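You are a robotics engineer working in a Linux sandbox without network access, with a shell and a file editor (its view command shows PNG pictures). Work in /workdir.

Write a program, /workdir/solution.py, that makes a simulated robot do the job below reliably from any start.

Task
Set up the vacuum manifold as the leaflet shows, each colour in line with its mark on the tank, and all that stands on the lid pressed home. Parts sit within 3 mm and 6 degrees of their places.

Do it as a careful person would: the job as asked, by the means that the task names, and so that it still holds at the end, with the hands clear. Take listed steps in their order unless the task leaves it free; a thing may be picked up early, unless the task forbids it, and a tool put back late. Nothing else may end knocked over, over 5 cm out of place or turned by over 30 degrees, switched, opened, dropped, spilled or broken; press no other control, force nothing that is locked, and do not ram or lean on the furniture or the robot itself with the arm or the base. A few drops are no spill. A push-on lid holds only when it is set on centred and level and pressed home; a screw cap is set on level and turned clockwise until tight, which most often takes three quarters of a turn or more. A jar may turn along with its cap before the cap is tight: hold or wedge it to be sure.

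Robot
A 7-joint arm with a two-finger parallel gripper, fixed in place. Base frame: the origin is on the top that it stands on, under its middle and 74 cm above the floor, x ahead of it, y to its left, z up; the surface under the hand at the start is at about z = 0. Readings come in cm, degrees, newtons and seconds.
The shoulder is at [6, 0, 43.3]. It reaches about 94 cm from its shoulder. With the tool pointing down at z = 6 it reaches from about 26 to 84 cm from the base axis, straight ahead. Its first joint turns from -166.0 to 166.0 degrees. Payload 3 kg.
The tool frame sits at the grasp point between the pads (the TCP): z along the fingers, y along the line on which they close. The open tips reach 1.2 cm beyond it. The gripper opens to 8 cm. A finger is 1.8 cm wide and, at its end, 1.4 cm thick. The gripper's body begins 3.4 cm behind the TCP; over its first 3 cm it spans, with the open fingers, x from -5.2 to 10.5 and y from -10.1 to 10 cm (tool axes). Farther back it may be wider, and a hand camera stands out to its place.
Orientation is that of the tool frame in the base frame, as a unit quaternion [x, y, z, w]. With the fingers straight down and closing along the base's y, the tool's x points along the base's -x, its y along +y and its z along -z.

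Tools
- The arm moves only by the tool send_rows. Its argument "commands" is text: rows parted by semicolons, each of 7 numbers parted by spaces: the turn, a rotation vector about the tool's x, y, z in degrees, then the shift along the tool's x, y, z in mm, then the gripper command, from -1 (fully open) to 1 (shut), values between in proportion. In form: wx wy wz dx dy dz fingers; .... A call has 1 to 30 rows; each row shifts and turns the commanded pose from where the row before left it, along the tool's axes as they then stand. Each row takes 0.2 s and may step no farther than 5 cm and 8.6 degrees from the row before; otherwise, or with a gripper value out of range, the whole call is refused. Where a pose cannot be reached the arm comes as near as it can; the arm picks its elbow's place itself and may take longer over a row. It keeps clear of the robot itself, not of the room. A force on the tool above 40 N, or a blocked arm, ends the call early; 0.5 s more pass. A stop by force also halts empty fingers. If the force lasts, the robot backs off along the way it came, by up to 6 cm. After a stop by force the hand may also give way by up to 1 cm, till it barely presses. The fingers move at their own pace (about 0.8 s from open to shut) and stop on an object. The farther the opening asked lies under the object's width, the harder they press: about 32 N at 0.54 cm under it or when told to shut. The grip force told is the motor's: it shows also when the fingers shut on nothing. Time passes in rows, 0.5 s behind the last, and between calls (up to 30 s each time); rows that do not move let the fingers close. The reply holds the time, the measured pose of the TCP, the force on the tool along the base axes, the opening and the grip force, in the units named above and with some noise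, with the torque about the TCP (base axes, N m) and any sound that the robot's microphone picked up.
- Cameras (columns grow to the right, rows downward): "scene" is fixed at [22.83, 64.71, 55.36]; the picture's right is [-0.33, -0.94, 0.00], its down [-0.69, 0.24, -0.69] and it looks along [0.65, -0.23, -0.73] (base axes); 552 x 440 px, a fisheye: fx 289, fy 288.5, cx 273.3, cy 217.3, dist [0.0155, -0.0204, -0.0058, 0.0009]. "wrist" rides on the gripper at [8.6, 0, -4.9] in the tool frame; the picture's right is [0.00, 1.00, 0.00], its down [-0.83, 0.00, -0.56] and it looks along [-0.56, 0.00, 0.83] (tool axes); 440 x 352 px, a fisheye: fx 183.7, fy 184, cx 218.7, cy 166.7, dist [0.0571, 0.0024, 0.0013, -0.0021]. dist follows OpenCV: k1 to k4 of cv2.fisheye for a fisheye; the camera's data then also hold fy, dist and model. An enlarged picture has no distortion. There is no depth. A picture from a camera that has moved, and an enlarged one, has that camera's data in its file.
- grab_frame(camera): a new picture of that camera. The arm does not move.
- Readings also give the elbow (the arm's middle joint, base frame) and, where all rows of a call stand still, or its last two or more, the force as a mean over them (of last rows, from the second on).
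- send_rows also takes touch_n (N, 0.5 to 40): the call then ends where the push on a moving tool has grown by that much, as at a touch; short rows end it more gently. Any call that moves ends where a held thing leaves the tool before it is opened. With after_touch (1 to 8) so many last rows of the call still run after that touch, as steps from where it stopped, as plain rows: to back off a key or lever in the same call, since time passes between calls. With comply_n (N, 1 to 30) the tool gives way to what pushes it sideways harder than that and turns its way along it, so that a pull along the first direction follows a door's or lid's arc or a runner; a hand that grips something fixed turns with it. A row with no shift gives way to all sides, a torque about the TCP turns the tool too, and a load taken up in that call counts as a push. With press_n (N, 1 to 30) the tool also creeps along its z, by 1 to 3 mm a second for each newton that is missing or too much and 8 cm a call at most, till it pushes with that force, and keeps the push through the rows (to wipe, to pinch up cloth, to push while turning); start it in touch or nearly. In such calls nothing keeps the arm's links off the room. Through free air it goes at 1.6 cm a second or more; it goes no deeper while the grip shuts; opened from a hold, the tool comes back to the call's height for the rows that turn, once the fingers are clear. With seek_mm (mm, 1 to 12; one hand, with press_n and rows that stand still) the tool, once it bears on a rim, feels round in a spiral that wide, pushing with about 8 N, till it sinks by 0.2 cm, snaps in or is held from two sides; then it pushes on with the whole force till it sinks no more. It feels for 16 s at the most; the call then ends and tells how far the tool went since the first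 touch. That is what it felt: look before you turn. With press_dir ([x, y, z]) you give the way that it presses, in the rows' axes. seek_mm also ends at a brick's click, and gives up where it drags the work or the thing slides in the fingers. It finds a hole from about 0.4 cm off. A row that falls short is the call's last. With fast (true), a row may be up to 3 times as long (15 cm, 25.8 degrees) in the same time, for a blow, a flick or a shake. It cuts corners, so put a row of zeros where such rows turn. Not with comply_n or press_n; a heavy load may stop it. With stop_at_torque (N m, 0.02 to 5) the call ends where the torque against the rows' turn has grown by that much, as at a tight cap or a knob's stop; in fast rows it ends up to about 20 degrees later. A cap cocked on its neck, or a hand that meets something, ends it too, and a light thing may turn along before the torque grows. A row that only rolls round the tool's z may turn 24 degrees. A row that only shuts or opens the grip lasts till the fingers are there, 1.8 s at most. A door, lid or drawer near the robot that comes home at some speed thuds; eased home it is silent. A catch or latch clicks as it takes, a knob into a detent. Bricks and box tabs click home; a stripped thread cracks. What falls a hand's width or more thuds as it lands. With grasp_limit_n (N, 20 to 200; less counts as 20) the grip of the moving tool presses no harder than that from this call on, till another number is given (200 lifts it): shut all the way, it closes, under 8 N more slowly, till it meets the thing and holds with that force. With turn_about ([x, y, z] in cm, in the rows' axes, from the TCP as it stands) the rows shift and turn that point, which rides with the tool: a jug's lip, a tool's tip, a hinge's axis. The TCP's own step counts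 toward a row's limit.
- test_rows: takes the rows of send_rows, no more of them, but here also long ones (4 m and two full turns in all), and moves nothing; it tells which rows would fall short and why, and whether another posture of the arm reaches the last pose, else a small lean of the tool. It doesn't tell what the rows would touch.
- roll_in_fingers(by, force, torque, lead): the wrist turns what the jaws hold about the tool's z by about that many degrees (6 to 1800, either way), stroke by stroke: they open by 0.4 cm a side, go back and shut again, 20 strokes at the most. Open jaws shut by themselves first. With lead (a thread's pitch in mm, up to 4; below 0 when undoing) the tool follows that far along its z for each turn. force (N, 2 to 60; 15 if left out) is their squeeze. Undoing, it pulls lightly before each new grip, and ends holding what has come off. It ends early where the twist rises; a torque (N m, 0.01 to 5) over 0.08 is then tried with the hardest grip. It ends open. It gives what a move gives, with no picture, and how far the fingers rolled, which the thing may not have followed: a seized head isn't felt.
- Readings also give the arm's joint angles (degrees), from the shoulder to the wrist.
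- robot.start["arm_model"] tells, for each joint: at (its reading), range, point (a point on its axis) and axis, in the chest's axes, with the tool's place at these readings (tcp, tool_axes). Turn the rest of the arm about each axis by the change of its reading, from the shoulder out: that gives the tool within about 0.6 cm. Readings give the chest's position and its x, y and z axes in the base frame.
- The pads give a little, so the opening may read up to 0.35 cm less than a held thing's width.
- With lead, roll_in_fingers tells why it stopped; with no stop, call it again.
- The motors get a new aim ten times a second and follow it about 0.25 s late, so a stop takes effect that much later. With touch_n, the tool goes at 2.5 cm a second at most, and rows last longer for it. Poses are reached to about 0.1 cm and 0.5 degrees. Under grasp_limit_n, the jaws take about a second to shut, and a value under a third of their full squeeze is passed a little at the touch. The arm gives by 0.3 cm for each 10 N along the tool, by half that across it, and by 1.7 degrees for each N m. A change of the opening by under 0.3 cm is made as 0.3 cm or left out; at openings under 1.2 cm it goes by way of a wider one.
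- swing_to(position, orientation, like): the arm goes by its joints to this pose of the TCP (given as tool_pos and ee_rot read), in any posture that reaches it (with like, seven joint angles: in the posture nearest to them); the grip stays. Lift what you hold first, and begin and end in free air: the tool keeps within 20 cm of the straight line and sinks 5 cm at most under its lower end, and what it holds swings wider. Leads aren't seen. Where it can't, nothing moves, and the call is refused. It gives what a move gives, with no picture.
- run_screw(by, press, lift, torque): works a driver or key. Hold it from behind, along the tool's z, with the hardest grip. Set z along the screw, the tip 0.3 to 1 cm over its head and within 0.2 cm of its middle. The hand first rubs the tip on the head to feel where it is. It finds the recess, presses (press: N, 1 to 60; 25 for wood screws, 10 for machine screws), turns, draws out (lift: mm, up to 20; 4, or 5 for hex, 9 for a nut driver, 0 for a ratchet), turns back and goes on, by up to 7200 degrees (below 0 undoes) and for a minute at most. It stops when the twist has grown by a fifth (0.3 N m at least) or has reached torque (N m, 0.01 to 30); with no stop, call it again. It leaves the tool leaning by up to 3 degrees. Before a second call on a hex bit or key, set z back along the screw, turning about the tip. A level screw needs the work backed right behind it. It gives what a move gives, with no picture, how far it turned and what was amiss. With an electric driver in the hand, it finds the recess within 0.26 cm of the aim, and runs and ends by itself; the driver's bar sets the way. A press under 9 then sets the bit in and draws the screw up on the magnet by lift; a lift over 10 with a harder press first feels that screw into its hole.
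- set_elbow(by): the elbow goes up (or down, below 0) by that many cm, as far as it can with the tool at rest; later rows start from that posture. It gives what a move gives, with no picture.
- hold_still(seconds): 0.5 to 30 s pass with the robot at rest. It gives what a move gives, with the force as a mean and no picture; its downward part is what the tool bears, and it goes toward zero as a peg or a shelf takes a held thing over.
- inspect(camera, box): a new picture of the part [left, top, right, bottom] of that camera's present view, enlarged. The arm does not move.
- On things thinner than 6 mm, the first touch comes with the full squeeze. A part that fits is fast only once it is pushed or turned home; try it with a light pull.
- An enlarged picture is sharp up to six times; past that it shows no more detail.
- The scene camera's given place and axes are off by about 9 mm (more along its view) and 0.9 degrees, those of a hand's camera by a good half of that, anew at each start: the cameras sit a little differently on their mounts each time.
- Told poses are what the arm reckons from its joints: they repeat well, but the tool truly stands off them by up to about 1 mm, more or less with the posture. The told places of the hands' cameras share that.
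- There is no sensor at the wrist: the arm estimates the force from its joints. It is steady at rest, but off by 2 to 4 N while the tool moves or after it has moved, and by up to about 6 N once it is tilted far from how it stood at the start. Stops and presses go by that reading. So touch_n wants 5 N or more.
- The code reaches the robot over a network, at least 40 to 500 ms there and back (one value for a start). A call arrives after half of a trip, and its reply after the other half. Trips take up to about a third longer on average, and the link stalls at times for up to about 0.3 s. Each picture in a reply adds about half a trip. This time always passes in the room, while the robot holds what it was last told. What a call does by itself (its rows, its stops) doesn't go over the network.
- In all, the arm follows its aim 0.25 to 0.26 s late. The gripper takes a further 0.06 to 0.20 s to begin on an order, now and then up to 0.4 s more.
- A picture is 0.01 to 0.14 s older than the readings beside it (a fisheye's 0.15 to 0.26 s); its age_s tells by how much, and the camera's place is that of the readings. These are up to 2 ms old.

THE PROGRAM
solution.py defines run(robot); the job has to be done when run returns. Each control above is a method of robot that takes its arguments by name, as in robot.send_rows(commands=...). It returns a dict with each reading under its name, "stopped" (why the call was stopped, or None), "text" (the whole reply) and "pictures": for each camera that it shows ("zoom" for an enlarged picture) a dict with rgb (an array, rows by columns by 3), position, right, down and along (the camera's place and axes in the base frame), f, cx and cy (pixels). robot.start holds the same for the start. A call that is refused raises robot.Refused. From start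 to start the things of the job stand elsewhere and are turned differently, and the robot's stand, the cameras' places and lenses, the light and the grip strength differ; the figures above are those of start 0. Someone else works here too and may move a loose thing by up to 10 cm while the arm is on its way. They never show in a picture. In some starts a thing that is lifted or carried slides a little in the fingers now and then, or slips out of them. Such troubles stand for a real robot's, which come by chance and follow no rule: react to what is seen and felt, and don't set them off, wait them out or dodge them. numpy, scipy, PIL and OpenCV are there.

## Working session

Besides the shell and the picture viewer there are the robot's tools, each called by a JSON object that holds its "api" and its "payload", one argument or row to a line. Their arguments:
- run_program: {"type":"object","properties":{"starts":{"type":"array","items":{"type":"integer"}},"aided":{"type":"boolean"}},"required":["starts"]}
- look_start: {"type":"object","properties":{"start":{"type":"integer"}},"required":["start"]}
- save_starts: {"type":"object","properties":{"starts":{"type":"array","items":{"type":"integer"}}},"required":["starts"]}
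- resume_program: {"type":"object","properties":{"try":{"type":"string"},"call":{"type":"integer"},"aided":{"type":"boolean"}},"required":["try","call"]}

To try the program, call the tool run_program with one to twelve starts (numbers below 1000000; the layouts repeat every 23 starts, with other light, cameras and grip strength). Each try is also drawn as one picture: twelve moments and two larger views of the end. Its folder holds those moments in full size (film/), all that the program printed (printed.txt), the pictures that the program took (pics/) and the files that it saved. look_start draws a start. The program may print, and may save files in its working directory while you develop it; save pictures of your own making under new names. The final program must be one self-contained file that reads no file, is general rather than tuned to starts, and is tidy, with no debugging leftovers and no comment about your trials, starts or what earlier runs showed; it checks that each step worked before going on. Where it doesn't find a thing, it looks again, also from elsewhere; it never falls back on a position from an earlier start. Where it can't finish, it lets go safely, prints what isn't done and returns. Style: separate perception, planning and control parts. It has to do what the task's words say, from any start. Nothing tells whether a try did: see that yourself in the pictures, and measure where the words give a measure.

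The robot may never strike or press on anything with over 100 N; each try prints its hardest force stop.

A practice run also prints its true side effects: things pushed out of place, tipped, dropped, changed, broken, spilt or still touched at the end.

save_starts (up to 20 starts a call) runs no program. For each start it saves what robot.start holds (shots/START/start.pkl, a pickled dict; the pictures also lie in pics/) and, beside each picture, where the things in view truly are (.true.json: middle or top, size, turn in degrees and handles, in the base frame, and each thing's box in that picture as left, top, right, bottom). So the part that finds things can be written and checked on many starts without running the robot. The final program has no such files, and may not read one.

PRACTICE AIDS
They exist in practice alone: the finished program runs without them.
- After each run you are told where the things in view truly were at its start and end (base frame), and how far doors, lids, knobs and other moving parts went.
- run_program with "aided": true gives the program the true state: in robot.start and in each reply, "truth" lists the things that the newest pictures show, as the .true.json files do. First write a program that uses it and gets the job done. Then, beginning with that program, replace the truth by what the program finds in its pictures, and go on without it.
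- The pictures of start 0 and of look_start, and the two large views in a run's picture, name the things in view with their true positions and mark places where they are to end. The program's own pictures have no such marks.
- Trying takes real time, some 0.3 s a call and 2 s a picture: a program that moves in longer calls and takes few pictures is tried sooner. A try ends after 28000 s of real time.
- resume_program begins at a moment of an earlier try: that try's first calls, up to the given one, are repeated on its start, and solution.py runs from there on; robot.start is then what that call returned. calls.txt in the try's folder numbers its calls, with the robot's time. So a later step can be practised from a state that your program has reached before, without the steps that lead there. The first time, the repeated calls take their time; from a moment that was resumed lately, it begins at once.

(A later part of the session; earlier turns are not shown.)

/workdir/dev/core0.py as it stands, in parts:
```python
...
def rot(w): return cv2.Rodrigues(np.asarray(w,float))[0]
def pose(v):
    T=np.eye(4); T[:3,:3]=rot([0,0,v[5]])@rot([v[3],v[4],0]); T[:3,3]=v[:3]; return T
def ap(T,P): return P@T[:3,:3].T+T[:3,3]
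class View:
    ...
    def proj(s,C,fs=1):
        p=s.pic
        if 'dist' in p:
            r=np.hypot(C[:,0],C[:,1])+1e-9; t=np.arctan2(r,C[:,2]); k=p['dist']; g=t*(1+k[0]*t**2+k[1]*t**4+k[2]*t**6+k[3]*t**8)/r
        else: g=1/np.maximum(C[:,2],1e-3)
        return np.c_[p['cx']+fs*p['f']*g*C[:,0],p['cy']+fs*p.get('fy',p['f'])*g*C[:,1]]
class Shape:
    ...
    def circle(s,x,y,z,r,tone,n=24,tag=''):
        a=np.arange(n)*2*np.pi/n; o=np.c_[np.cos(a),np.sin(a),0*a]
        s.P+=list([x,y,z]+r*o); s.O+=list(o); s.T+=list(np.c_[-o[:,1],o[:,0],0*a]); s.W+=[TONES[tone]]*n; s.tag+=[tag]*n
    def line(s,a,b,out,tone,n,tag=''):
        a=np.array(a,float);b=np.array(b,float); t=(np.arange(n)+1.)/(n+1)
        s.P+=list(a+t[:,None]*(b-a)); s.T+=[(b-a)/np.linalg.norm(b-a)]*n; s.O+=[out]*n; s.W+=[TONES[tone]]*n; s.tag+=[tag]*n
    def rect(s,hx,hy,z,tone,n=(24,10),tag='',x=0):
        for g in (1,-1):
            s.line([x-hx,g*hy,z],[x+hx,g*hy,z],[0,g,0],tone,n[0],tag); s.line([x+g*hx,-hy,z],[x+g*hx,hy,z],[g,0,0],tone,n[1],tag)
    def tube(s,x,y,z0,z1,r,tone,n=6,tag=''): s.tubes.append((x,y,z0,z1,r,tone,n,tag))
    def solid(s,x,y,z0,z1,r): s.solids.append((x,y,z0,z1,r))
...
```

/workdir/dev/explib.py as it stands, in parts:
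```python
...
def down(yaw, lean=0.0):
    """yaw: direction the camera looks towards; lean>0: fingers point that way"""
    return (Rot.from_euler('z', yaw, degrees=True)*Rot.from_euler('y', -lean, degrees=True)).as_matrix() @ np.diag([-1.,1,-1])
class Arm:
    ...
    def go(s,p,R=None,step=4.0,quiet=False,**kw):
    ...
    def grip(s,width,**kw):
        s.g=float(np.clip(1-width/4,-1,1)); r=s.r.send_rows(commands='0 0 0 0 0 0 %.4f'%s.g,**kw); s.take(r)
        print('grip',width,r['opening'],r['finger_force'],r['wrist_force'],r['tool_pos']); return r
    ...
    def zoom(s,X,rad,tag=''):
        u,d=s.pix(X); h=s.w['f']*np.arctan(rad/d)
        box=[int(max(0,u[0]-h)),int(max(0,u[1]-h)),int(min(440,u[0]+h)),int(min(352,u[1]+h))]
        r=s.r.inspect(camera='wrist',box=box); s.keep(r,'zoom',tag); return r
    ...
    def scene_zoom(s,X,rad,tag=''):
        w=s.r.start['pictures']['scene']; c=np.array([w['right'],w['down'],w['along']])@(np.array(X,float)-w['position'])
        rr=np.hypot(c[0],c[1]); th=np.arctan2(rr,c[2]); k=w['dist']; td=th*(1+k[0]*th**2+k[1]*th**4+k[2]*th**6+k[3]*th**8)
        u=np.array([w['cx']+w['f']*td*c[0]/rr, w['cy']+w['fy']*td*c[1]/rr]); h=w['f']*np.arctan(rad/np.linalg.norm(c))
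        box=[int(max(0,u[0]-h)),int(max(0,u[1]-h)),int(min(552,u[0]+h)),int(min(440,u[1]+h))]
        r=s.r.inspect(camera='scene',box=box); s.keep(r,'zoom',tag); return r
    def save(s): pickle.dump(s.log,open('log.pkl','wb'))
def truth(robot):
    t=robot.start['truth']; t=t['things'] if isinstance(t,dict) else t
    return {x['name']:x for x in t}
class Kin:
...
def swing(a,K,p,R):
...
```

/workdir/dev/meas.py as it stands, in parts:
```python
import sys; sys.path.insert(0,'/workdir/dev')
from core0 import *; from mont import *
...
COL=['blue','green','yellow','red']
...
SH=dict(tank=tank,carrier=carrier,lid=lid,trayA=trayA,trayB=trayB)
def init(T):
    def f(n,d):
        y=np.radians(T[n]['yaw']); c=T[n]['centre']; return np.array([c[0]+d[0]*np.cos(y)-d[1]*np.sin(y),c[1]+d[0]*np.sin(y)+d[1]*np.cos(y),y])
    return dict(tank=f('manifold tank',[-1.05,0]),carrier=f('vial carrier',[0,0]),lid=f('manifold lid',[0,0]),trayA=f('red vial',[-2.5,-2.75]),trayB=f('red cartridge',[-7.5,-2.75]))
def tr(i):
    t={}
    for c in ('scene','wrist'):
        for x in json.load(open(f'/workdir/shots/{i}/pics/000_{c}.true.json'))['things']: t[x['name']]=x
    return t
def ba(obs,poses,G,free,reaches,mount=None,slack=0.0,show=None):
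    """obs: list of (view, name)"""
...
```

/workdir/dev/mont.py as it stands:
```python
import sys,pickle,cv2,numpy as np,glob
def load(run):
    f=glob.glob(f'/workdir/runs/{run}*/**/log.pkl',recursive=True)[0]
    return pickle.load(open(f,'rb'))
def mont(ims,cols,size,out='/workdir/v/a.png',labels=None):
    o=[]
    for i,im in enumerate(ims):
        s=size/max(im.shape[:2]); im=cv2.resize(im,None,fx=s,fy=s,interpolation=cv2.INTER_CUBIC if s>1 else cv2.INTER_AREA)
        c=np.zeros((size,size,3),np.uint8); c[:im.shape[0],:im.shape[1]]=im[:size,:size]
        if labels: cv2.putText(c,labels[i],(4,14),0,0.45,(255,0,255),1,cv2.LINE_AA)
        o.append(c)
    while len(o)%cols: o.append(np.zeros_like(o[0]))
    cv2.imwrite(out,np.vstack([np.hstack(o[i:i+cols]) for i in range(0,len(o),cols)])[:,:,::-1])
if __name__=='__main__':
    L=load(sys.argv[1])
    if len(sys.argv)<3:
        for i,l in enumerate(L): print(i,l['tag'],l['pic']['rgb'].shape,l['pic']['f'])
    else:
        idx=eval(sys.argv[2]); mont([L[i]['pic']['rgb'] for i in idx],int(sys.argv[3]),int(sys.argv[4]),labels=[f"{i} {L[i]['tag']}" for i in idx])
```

View /workdir/v/a.png

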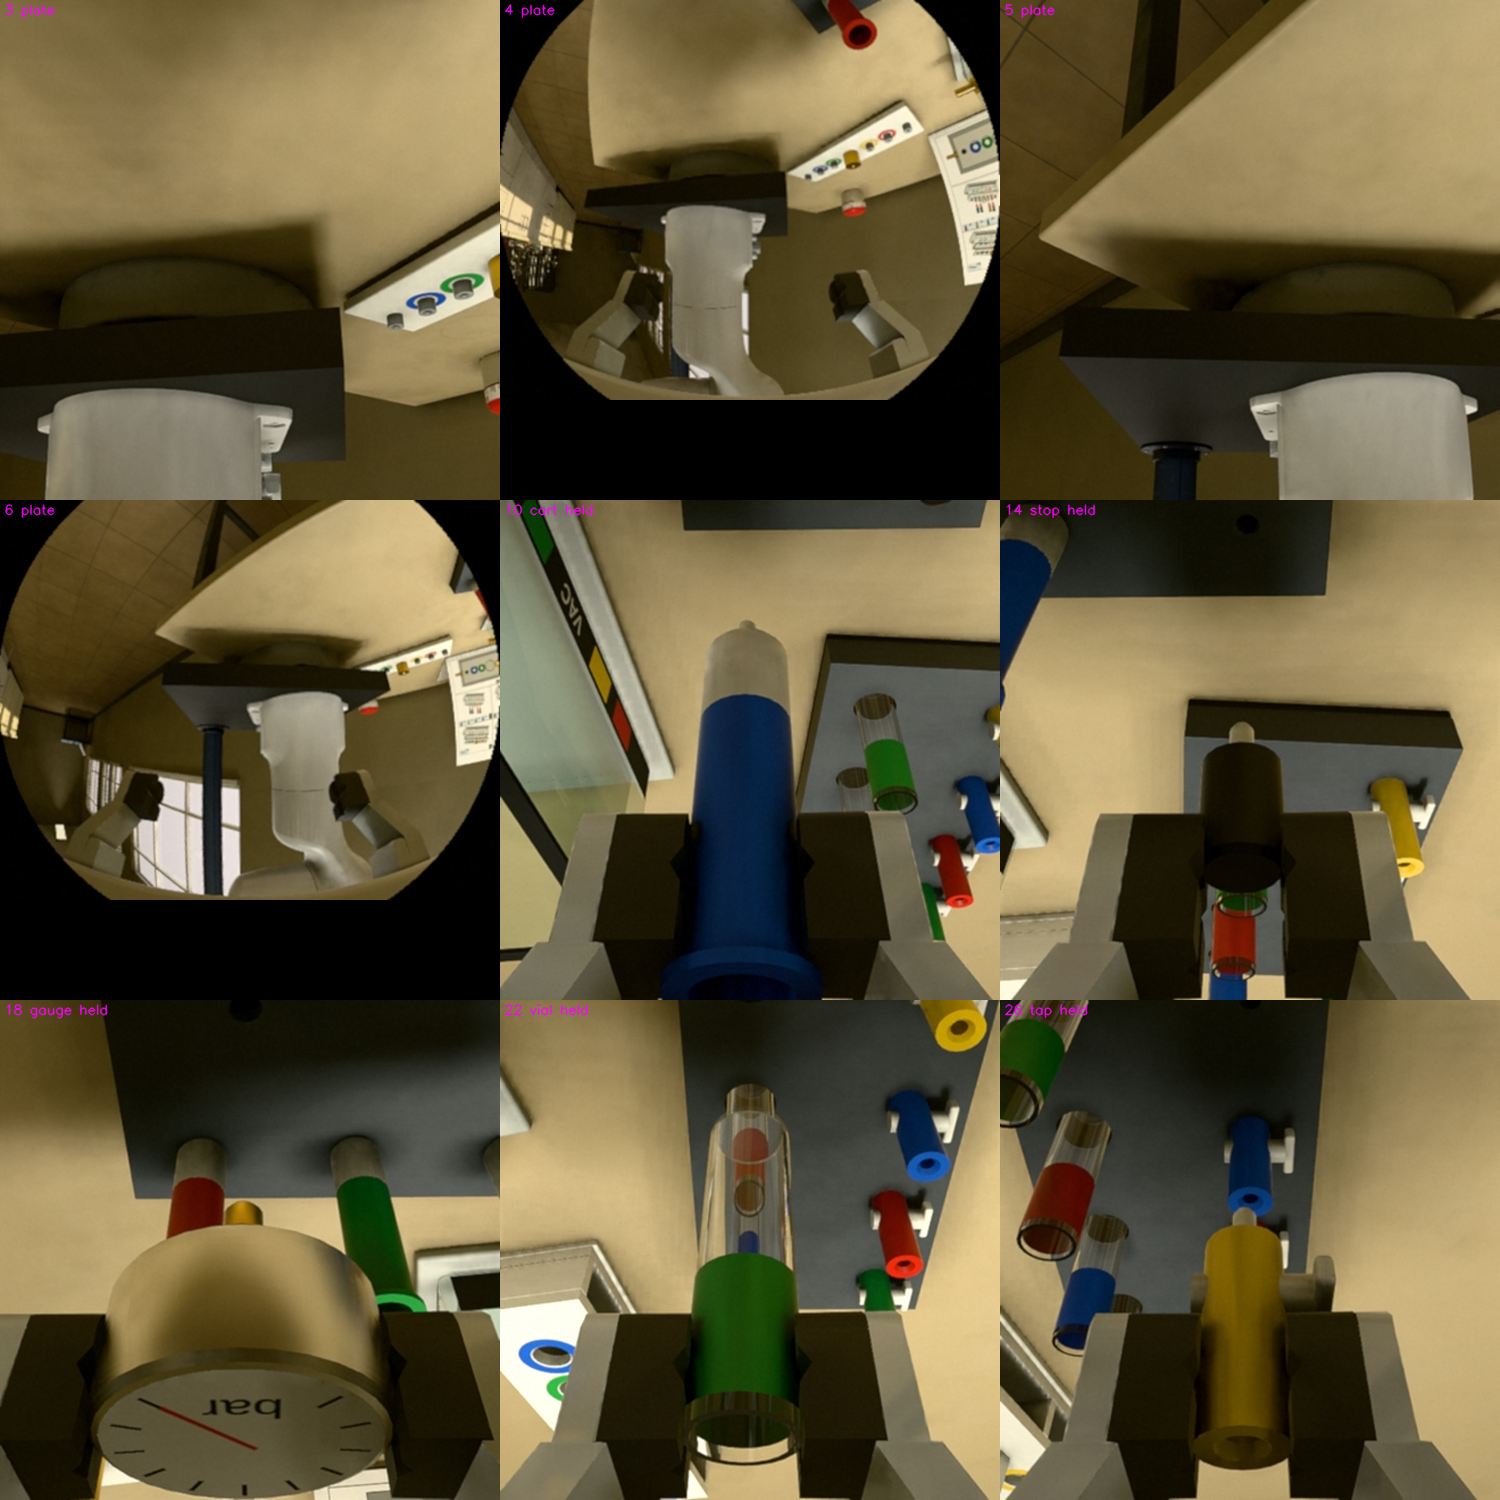

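```bash
cd /workdir; cat > dev/e4.py <<'E'
def run(robot):
    a=Arm(robot); T=truth(robot); K=Kin(robot.start)
    try:
        a.go(a.p+[0,0,4])
        p=np.array([36,32,52.]); c=robot.start['pictures']['scene']['position']; d=np.degrees(np.arctan2(p[1]-c[1],p[0]-c[0]))
        swing(a,K,p,down(d+90)); a.scene_zoom(a.p+[-2,0,5],9,'side')
        swing(a,K,p,down(d+180)); a.grip(3); a.scene_zoom(a.p+[0,0,4],11,'front'); a.scene_zoom(a.p+[0,0,2],5,'front')
        swing(a,K,[45,0,25],down(0))
        n='blue cartridge'; X=np.array(T[n]['centre']); R=down(T[n]['yaw']+180); top=7.0
        for off in (0,.25,-.25):
            Q=X+R[:,0]*off
            swing(a,K,[Q[0],Q[1],top+9],R); a.grip(3.4); a.go([Q[0],Q[1],top+2]); a.go([Q[0],Q[1],top-.4],touch_n=8); a.zoom(a.p-[0,0,1.5],4,'at')
            a.grip(0); a.zoom(a.p-[0,0,1.5],4,'shut'); a.go([Q[0],Q[1],top+3],step=.5);a.go(a.cp); a.zoom(a.p-[0,0,1.5],4,'held %s'%off); print(a.last['opening'])
            a.go([Q[0],Q[1],top-.4],touch_n=8); a.grip(3.4); a.go([Q[0],Q[1],top+9])
    finally: a.save()
E
cat dev/explib.py dev/e4.py > solution.py
cat > dev/meas2.py <<'E'
from meas import *
import meas
def lid(g):
    s=Shape(); z=1.4; s.rect(11.7,g['l_hy'],z,'notyellow',tag='lo')
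    for c,x in zip(COL,[g['l_x2'],g['l_x1'],-g['l_x1'],-g['l_x2']]):
        s.circle(x,0,z,g['l_ro'],c,tag='lro'); s.circle(x,0,z,g['l_ri'],'not'+c,tag='lri')
    for x in (g['l_x1'],g['l_x2'],g['l_x3']):
        for k in (1,-1): s.circle(k*x,0,g['l_pz'],g['l_ph'],'dark',10,tag='lph'); s.solid(k*x,0,z,g['l_pz'],0.6)
    s.tube(0,0,z,3.8,g['l_br'],'yellow',tag='lb'); s.circle(0,0,g['l_bz'],g['l_bh'],'dark',12,tag='lbh'); s.solid(0,0,z,g['l_bz'],g['l_br']); return s
SH['lid']=lid
G=dict(l_hy=4,l_x1=3.6,l_x2=6.8,l_x3=10,l_ro=1.42,l_ri=.86,l_pz=2.3,l_ph=.24,l_br=1.1,l_bz=3.7,l_bh=.35)
L=load('006'); V=[View(l['pic']) for l in L]; P={'lid':init(tr(1))['lid']}
obs=[(V[i],'lid') for i in (0,1,2)]
g,m,P=ba(obs,P,G,[],[16,10,8]); g,m,P=ba(obs,P,g,list(G),[6,4,3],m,slack=.03,show=[0,1,2])
M=np.eye(4); M[:3,:3]=rot(m[3:]); M[:3,3]=m[:3]
def bp(i,u,v,z):
    T=V[i].T@M; p=V[i].pic; d=T[:3,:3]@[(u*.88-p['cx'])/p['f'],(v*.88-p['cy'])/p['f'],1]; return T[:3,3]+d*(z-T[2,3])/d[2]
print('plate top',bp(3,343,366,10),bp(3,0,388,10),bp(5,59,354,10),bp(5,499,364,10))
for z in (6,6.5,7,7.5): print('under',bp(3,340,308,z),bp(5,63,310,z))
print('foot',[ (bp(3,u,v,0),np.hypot(*bp(3,u,v,0)[:2])) for u,v in [(65,298),(100,272),(170,258),(260,270),(305,295)]])
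E
cd dev; python3 meas2.py
```

```text
reach 16 n 879 med 1.264 mount [ 0.42  -0.971  1.198] [-0.729 -0.813  0.782]
reach 10 n 879 med 0.568 mount [ 0.331 -0.807  1.226] [-0.413 -0.595  0.621]
reach 8 n 881 med 0.539 mount [ 0.309 -0.799  1.23 ] [-0.397 -0.534  0.614]
{}
{'lid': array([  8.654, -24.103, 138.659])}
reach 6 n 890 med 0.273 mount [ 0.195 -0.889  1.071] [-0.629 -0.31   0.441]
reach 4 n 887 med 0.227 mount [ 0.162 -0.868  1.078] [-0.577 -0.199  0.427]
reach 3 n 872 med 0.199 mount [ 0.151 -0.825  1.09 ] [-0.478 -0.168  0.442]
{'l_hy': 3.938, 'l_x1': 3.623, 'l_x2': 6.848, 'l_x3': 10.065, 'l_ro': 1.427, 'l_ri': 0.884, 'l_pz': 2.23, 'l_ph': 0.206, 'l_br': 1.239, 'l_bz': 3.582, 'l_bh': 0.518}
{'lid': array([  8.694, -24.115, 139.069])}
[[-0.19, 0.2, 0.16], [0.07, -0.01, 0.01], [0.12, -0.19, -0.21]]
plate top [ 14.585 -12.989  10.   ] [14.5    6.656 10.   ] [14.945 21.536 10.   ] [14.699 -6.169 10.   ]
under [ 13.035 -13.099   6.   ] [12.829 22.499  6.   ]
under [ 14.108 -13.076   6.5  ] [13.817 22.124  6.5  ]
under [ 15.181 -13.054   7.   ] [14.804 21.75   7.   ]
under [ 16.255 -13.032   7.5  ] [15.792 21.376  7.5  ]
foot [(array([6.402, 8.635, 0.   ]), np.float64(10.749596077665496)), (array([9.781, 3.891, 0.   ]), np.float64(10.526773057329711)), (array([10.664, -1.788,  0.   ]), np.float64(10.81329388179269)), (array([ 7.832, -7.684,  0.   ]), np.float64(10.971515465609457)), (array([  3.182, -10.606,   0.   ]), np.float64(11.073016855953236))]
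```

{"api": "run_program", "payload": {
  "starts": [3],
  "aided": true
}}

```text
start 3: the program ran to its end; ended at 53 s after 53 calls; force stops 0; side effects: none; picture: runs/007_start3/film.png
truly, at the start (base frame, cm): manifold tank middle [53.4, -8.6, 4.3], turned -164.0 degrees; vial carrier middle [84.7, -10.2, 3.2], turned -156.0 degrees; manifold lid middle [23.3, -11.0, 1.9], turned -167.0 degrees; red vial middle [70.2, 7.6, 3.3], turned -170.0 degrees; yellow vial middle [80.1, 9.3, 3.3], turned -170.0 degrees; green vial middle [65.3, 6.8, 3.3], turned -170.0 degrees; blue vial middle [75.1, 8.5, 3.3], turned -170.0 degrees; red tap middle [74.2, 14.2, 2.9], turned -170.0 degrees; red cartridge middle [26.2, 10.5, 4.3], turned 159.0 degrees; yellow tap middle [64.3, 12.5, 2.9], turned -170.0 degrees; yellow cartridge middle [35.5, 7.0, 4.3], turned 159.0 degrees; green tap middle [79.1, 15.0, 2.9], turned -170.0 degrees; green cartridge middle [30.8, 8.8, 4.3], turned 159.0 degrees; blue tap middle [69.3, 13.3, 2.9], turned -170.0 degrees; blue cartridge middle [40.2, 5.3, 4.3], turned 159.0 degrees; black stopper middle [42.1, 10.4, 2.3], turned 159.0 degrees
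truly, at the end (base frame, cm): manifold tank middle [53.4, -8.6, 4.3], turned -164.0 degrees; vial carrier middle [84.7, -10.2, 3.2], turned -156.0 degrees; manifold lid middle [23.3, -11.0, 1.9], turned -167.0 degrees; red vial middle [70.2, 7.6, 3.3], turned -170.0 degrees; yellow vial middle [80.1, 9.3, 3.3], turned -170.0 degrees; green vial middle [65.3, 6.8, 3.3], turned -170.0 degrees; blue vial middle [75.1, 8.5, 3.3], turned -170.0 degrees; red tap middle [74.2, 14.2, 2.9], turned -170.0 degrees; red cartridge middle [26.2, 10.5, 4.3], turned 160.0 degrees; yellow tap middle [64.3, 12.5, 2.9], turned -170.0 degrees; yellow cartridge middle [35.5, 7.0, 4.3], turned 160.0 degrees; green tap middle [79.1, 15.0, 2.9], turned -170.0 degrees; green cartridge middle [30.9, 8.8, 4.3], turned 160.0 degrees; blue tap middle [69.3, 13.3, 2.9], turned -170.0 degrees; blue cartridge middle [40.3, 5.3, 4.3], turned 160.0 degrees; black stopper middle [42.1, 10.4, 2.3], turned 160.0 degrees
63]
go [40.2  5.3 16. ] err [-0.08  0.   -0.02] [0.   0.   0.02] q [  6.1   7.4   2.2 164.6  -1.8   8.   31. ] F [1.0, 0.2, -0.6] stop None []
swing [39.97  5.39 16.  ] err [ 0.01 -0.05  0.  ] q [  6.1   7.2   2.3 164.9  -1.7   8.   31.1] ik [  8.98   7.22   0.   164.91   0.     7.86  29.98] 0.0 None
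grip 3.4 3.35 0.1 [1.5, 0.0, 0.7] [39.99, 5.34, 15.99]
go [39.97  5.39  9.  ] err [-0.01 -0.02  0.03] [0.04 0.23 0.02] q [  8.6  24.3  -0.4 160.3  -3.2  -4.6  32.4] F [0.5, 0.0, 0.8] stop None []
go [39.97  5.39  6.6 ] err [-0.03 -0.06  0.  ] [0.02 0.11 0.02] q [  8.9  30.1  -0.7 158.2  -3.   -8.2  32.3] F [1.2, -0.5, 0.6] stop None []
grip 0 1.55 27.0 [1.2, -0.5, 0.8] [39.94, 5.33, 6.61]
go [39.97  5.39 10.  ] err [-0.04 -0.05  0.03] [0.02 0.11 0.02] q [  8.4  21.9  -0.2 161.2  -3.   -3.   32.2] F [1.5, 0.3, -1.2] stop None []
go [39.97  5.39 10.  ] err [-0.02 -0.05  0.03] [0.02 0.11 0.02] q [  8.4  22.   -0.2 161.2  -3.   -3.1  32.2] F [1.4, 0.2, -1.3] stop None []
1.55
go [39.97  5.39  6.6 ] err [-0.02 -0.02  0.03] [0.02 0.11 0.02] q [  9.   30.   -0.6 158.2  -2.7  -8.2  32.1] F [1.9, 0.5, 1.1] stop None []
grip 3.4 3.35 0.0 [2.0, 0.3, 1.1] [39.95, 5.37, 6.62]
go [39.97  5.39 16.  ] err [-0.06 -0.02  0.  ] [0.   0.   0.02] q [  6.6   7.2   2.  165.   -1.5   7.9  31.1] F [2.0, 1.8, -0.7] stop None []
swing [40.43  5.21 16.  ] err [-0.02 -0.   -0.02] q [  6.2   7.6   2.  164.1  -1.4   8.3  30.5] ik [  8.57   7.61   0.   164.17   0.     8.21  29.57] 0.0 None
grip 3.4 3.35 0.1 [0.5, -0.4, -0.1] [40.42, 5.21, 15.98]
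go [40.43  5.21  9.  ] err [-0.   -0.03  0.04] [0.04 0.23 0.02] q [  8.   24.4  -0.2 159.7  -2.7  -3.9  31.5] F [-0.6, -0.2, 0.4] stop None []
go [40.43  5.21  6.6 ] err [-0.04  0.05 -0.05] [0.02 0.11 0.02] q [  8.6  30.3  -0.5 157.5  -2.4  -7.7  31.6] F [0.5, 1.9, 0.6] stop None []
grip 0 1.55 26.9 [0.6, 1.8, 0.6] [40.39, 5.26, 6.56]
go [40.43  5.21 10.  ] err [-0.01  0.01  0.  ] [0.02 0.11 0.02] q [  8.1  22.1  -0.1 160.5  -2.4  -2.5  31.4] F [1.5, -0.4, -0.4] stop None []
go [40.43  5.21 10.  ] err [-0.    0.02  0.01] [0.02 0.11 0.02] q [  8.1  22.1  -0.1 160.4  -2.4  -2.5  31.4] F [1.7, -0.3, -0.4] stop None []
1.55
go [40.43  5.21  6.6 ] err [-0.03  0.01  0.02] [0.02 0.11 0.02] q [  8.5  30.1  -0.4 157.6  -2.1  -7.6  31.3] F [0.9, 0.4, 1.0] stop None []
grip 3.4 3.35 0.0 [0.9, 0.4, 1.0] [40.4, 5.22, 6.61]
go [40.43  5.21 16.  ] err [-0.03 -0.01 -0.01] [0.   0.   0.02] q [  6.7   7.6   1.5 164.2  -1.2   8.2  30.4] F [0.4, 0.9, -0.6] stop None []
```

```bash
cd /workdir; python3 - <<'E'
import sys; sys.path.insert(0,'/workdir/dev')
from mont import *
L=load('007'); ims=[]
for i in (0,1,2):
    l=L[i]; p=l['pic']; R=l['R']; ax=0 if i==0 else 1; h=13 if i<2 else 5.2; n=520
    g=np.linspace(-h,h,n); A,Z=np.meshgrid(g,g-(5 if i<2 else 2))
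    X=l['p']+A[...,None]*R[:,ax]+Z[...,None]*R[:,2]; C=(X-p['position'])@np.array([p['right'],p['down'],p['along']]).T
    im=cv2.remap(p['rgb'],(p['cx']+p['f']*C[...,0]/C[...,2]).astype('f'),(p['cy']+p['f']*C[...,1]/C[...,2]).astype('f'),cv2.INTER_CUBIC)
    im=(255*(im/255.)**.6).astype('uint8')
    for k in range(-12,13,1 if i==2 else 2):
        u=int((k+h)/(2*h)*n); v=int((k+(5 if i<2 else 2)+h)/(2*h)*n)
        cv2.line(im,(u,0),(u,8),(255,0,0)); cv2.putText(im,str(k),(u-6,20),0,.35,(255,0,0)); cv2.line(im,(0,v),(8,v),(255,0,0)); cv2.putText(im,str(k),(10,v+4),0,.35,(255,0,0))
    ims.append(im)
mont(ims+[L[i]['pic']['rgb'] for i in (5,8,11)],3,520,labels=['','','']+[L[i]['tag'] for i in (5,8,11)])
E
```

```text
(no output)
```

View /workdir/v/a.png

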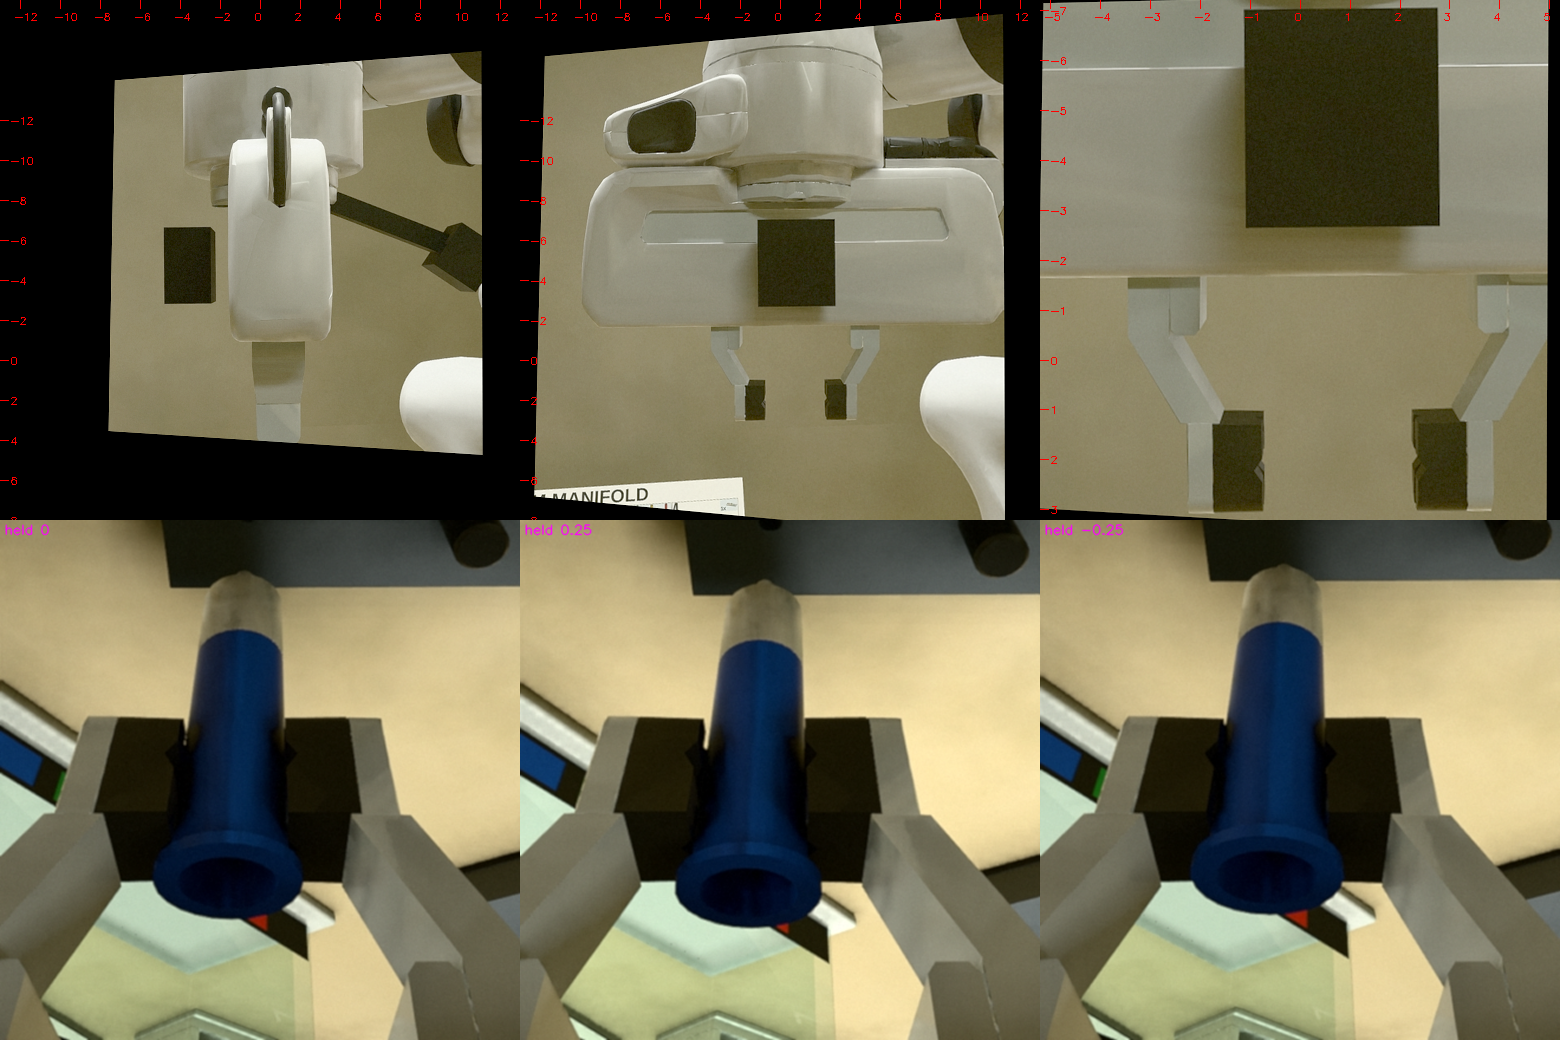

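```bash
cd /workdir/dev; cat > meas3.py <<'E'
from meas import *
def lid(g):
    s=Shape(); z=g['l_z']; s.rect(11.7,g['l_hy'],z,'notyellow',tag='lo')
    for c,x in zip(COL,[g['l_x2'],g['l_x1'],-g['l_x1'],-g['l_x2']]):
        s.circle(x,0,z,g['l_ro'],c,tag='lro'); s.circle(x,0,z,g['l_ri'],'not'+c,tag='lri')
    for x in (g['l_x1'],g['l_x2'],g['l_x3']):
        for k in (1,-1): s.circle(k*x,0,z+g['l_pz'],g['l_ph'],'dark',10,tag='lph'); s.solid(k*x,0,z,z+g['l_pz'],0.6)
    s.tube(0,0,z,3.8,g['l_br'],'yellow',tag='lb'); s.circle(0,0,g['l_bz'],g['l_bh'],'dark',12,tag='lbh'); s.solid(0,0,z,g['l_bz'],g['l_br']); return s
SH['lid']=lid
G.update(c_z=3.2,l_z=1.4,l_hy=4,l_x1=3.6,l_x2=6.8,l_x3=10,l_ro=1.42,l_ri=.86,l_pz=.85,l_ph=.21,l_br=1.2,l_bz=3.7,l_bh=.35)
L=load('004'); V=[View(l['pic']) for l in L]; P=init(tr(3))
obs=[(V[16],'carrier'),(V[15],'carrier'),(V[15],'tank'),(V[15],'trayA'),(V[17],'tank'),(V[18],'tank'),(V[19],'lid'),(V[20],'lid'),(V[21],'lid'),(V[19],'trayB'),(V[20],'trayB'),(V[6],'trayB'),(V[11],'trayA'),(V[13],'trayA'),(V[7],'trayB'),(V[8],'trayB'),(V[12],'trayA')]
g,m,P=ba(obs,P,G,[],[10,8]); g,m,P=ba(obs,P,g,[k for k in G if k[0] in 'lgkp' or k in('c_z','a_z')],[6,4,3],m,slack=.03,show=[0,6,9])
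E
python3 meas3.py
```

```text
reach 10 n 2457 med 0.825 mount [0.517 0.63  0.061] [ 0.637 -0.265  0.125]
reach 8 n 2767 med 0.622 mount [0.526 0.56  0.098] [ 0.499 -0.302  0.147]
{}
{'tank': array([  54.292,   -8.193, -163.702]), 'carrier': array([  84.622,  -10.088, -156.069]), 'lid': array([  23.123,  -11.   , -166.622]), 'trayA': array([  72.216,   10.814, -170.736]), 'trayB': array([ 34.192,  10.519, 159.458])}
reach 6 n 2761 med 0.33 mount [ 0.574  0.523 -0.023] [ 0.112 -0.415 -0.045]
reach 4 n 2726 med 0.307 mount [ 0.583  0.51  -0.02 ] [ 0.088 -0.407 -0.057]
reach 3 n 2695 med 0.292 mount [ 0.575  0.507 -0.024] [ 0.087 -0.384 -0.057]
{'c_z': 3.31, 'l_z': 1.892, 'l_hx': 11.7, 'l_hy': 3.983, 'l_x1': 3.609, 'l_x2': 6.815, 'l_x3': 10.051, 'l_ro': 1.422, 'l_ri': 0.872, 'l_pz': 0.823, 'l_ph': 0.215, 'l_br': 1.233, 'l_bz': 3.837, 'l_bh': 0.396, 'a_z': 1.916, 'p_r': 0.642, 'p_z': 4.885, 'p_h': 0.218, 'k_r': 0.782, 'k_z': 7.796, 'k_h': 0.639, 'g_x': 5.995, 'g_z': 4.564, 'g_r': 1.902}
{'tank': array([  54.378,   -8.17 , -163.579]), 'carrier': array([  84.656,  -10.191, -155.977]), 'lid': array([  23.246,  -10.965, -166.503]), 'trayA': array([  72.215,   10.837, -170.572]), 'trayB': array([ 34.124,  10.528, 159.438])}
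[[-0.01, -1.44, -0.45], [0.03, 1.08, 0.33], [0.34, 0.06, 0.45], [-0.1, 0.02, -0.41], [0.2, 0.02, 0.75], [-0.04, -0.48, -0.03], [-0.08, 0.54, -0.22], [0.31, 0.27, 0.64], [-0.03, 0.2, -0.21], [-0.51, 0.13, -0.79], [-0.28, -0.34, -0.33], [-0.12, 0.0, 0.09], [0.29, -0.05, 0.2]]
```

View /workdir/v/a.png

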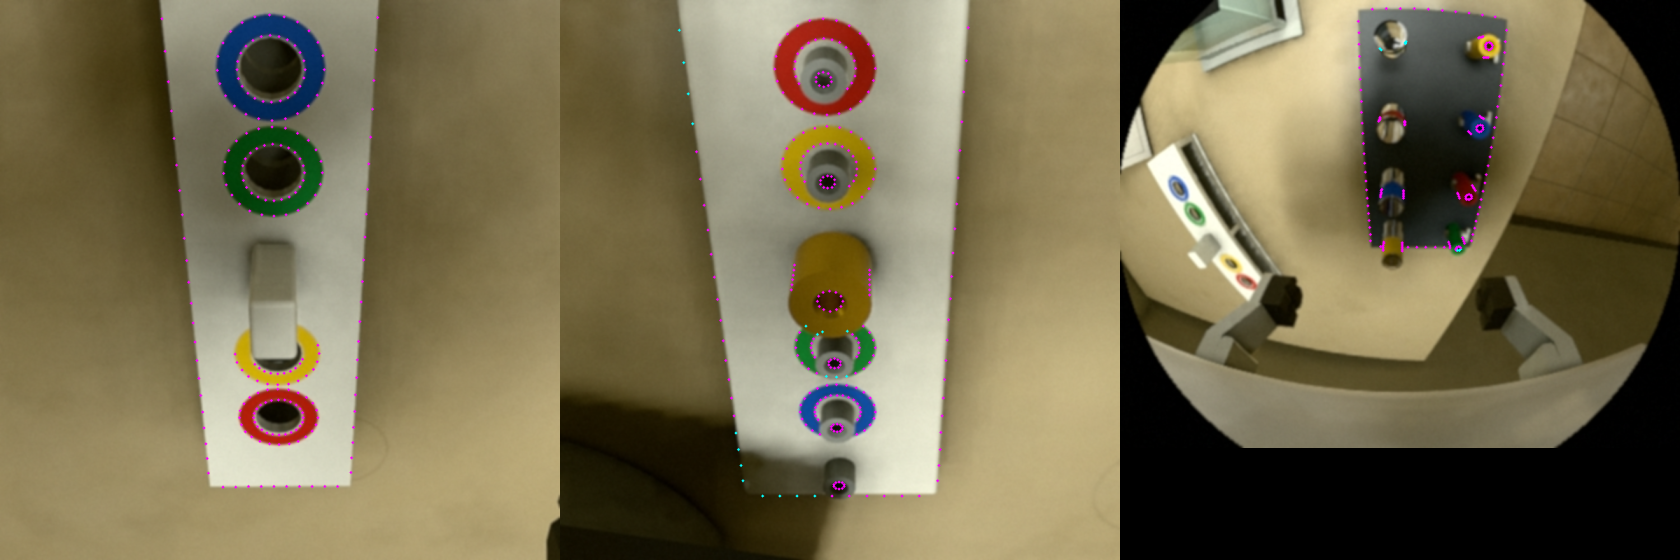

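```bash
cd /workdir/dev; cat > meas4.py <<'E'
from meas import *
L=load('005'); V=[View(l['pic']) for l in L]
m=np.r_[-0.267,0.066,-0.234,np.radians([0.384,-0.476,0.65])]; M=np.eye(4); M[:3,:3]=rot(m[3:]); M[:3,3]=m[:3]
P={'tank':[52.064,-13.687,179.729],'carrier':[78.52,-14.555,153.533],'trayA':[70.279,1.488,-170.674],'trayB':[34.383,1.57,163.385]}
def elev(i,name,o,ax,h,zc,n=400,front=0):
    """picture i laid onto the upright plane through local point o along local axis ax"""
    p=P[name]; T=np.linalg.inv(V[i].T@M)@pose([p[0],p[1],0,0,0,np.radians(p[2])])
    if ax is None:
        e=np.linalg.inv(T)[:3,3][:2]-o; e/=np.linalg.norm(e); ax=[-e[1],e[0]]; o=np.array(o)+front*e
    g=np.linspace(-h,h,n); A,Z=np.meshgrid(g,zc-g); X=np.stack([o[0]+A*ax[0],o[1]+A*ax[1],Z],-1).reshape(-1,3)
    u=V[i].proj(ap(T,X)).reshape(n,n,2).astype('f'); im=cv2.remap(V[i].pic['rgb'],u[...,0],u[...,1],cv2.INTER_CUBIC); im=(255*(im/255.)**.7).astype('uint8')
    for k in np.arange(-20,20,.5 if h<5 else 1):
        v=int((zc+h-k)/(2*h)*n); w=int((k+h)/(2*h)*n); cv2.line(im,(0,v),(14,v),(255,0,255)); cv2.line(im,(n//2-4,v),(n//2+4,v),(255,0,255)); cv2.line(im,(w,0),(w,8),(255,0,255))
        if k%1==0: cv2.putText(im,'%d'%k,(16,v+4),0,.4,(255,0,255)); cv2.putText(im,'%d'%k,(w-4,20),0,.4,(255,0,255))
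    return im
ims=[elev(13,'trayA',[2.5,2.75],None,3,4,front=.8),elev(12,'trayA',[-2.5,-2.75-1.4],[1,0],2,3),elev(15,'trayB',[2.5,2.75],None,3.5,4.5,front=.78),elev(17,'trayB',[6,-2.75],None,2.5,3,front=1.95),
 elev(15,'trayB',[-7.5,-2.75],None,2,3,front=.65),elev(2,'tank',[0,-4],[1,0],9,4),elev(7,'carrier',[0,-.65],[1,0],3,4.5),elev(14,'trayA',[7.5,-2.75],[0,1],2,3)]
mont(ims,4,400)
E
python3 meas4.py
```

```text
(no output)
```

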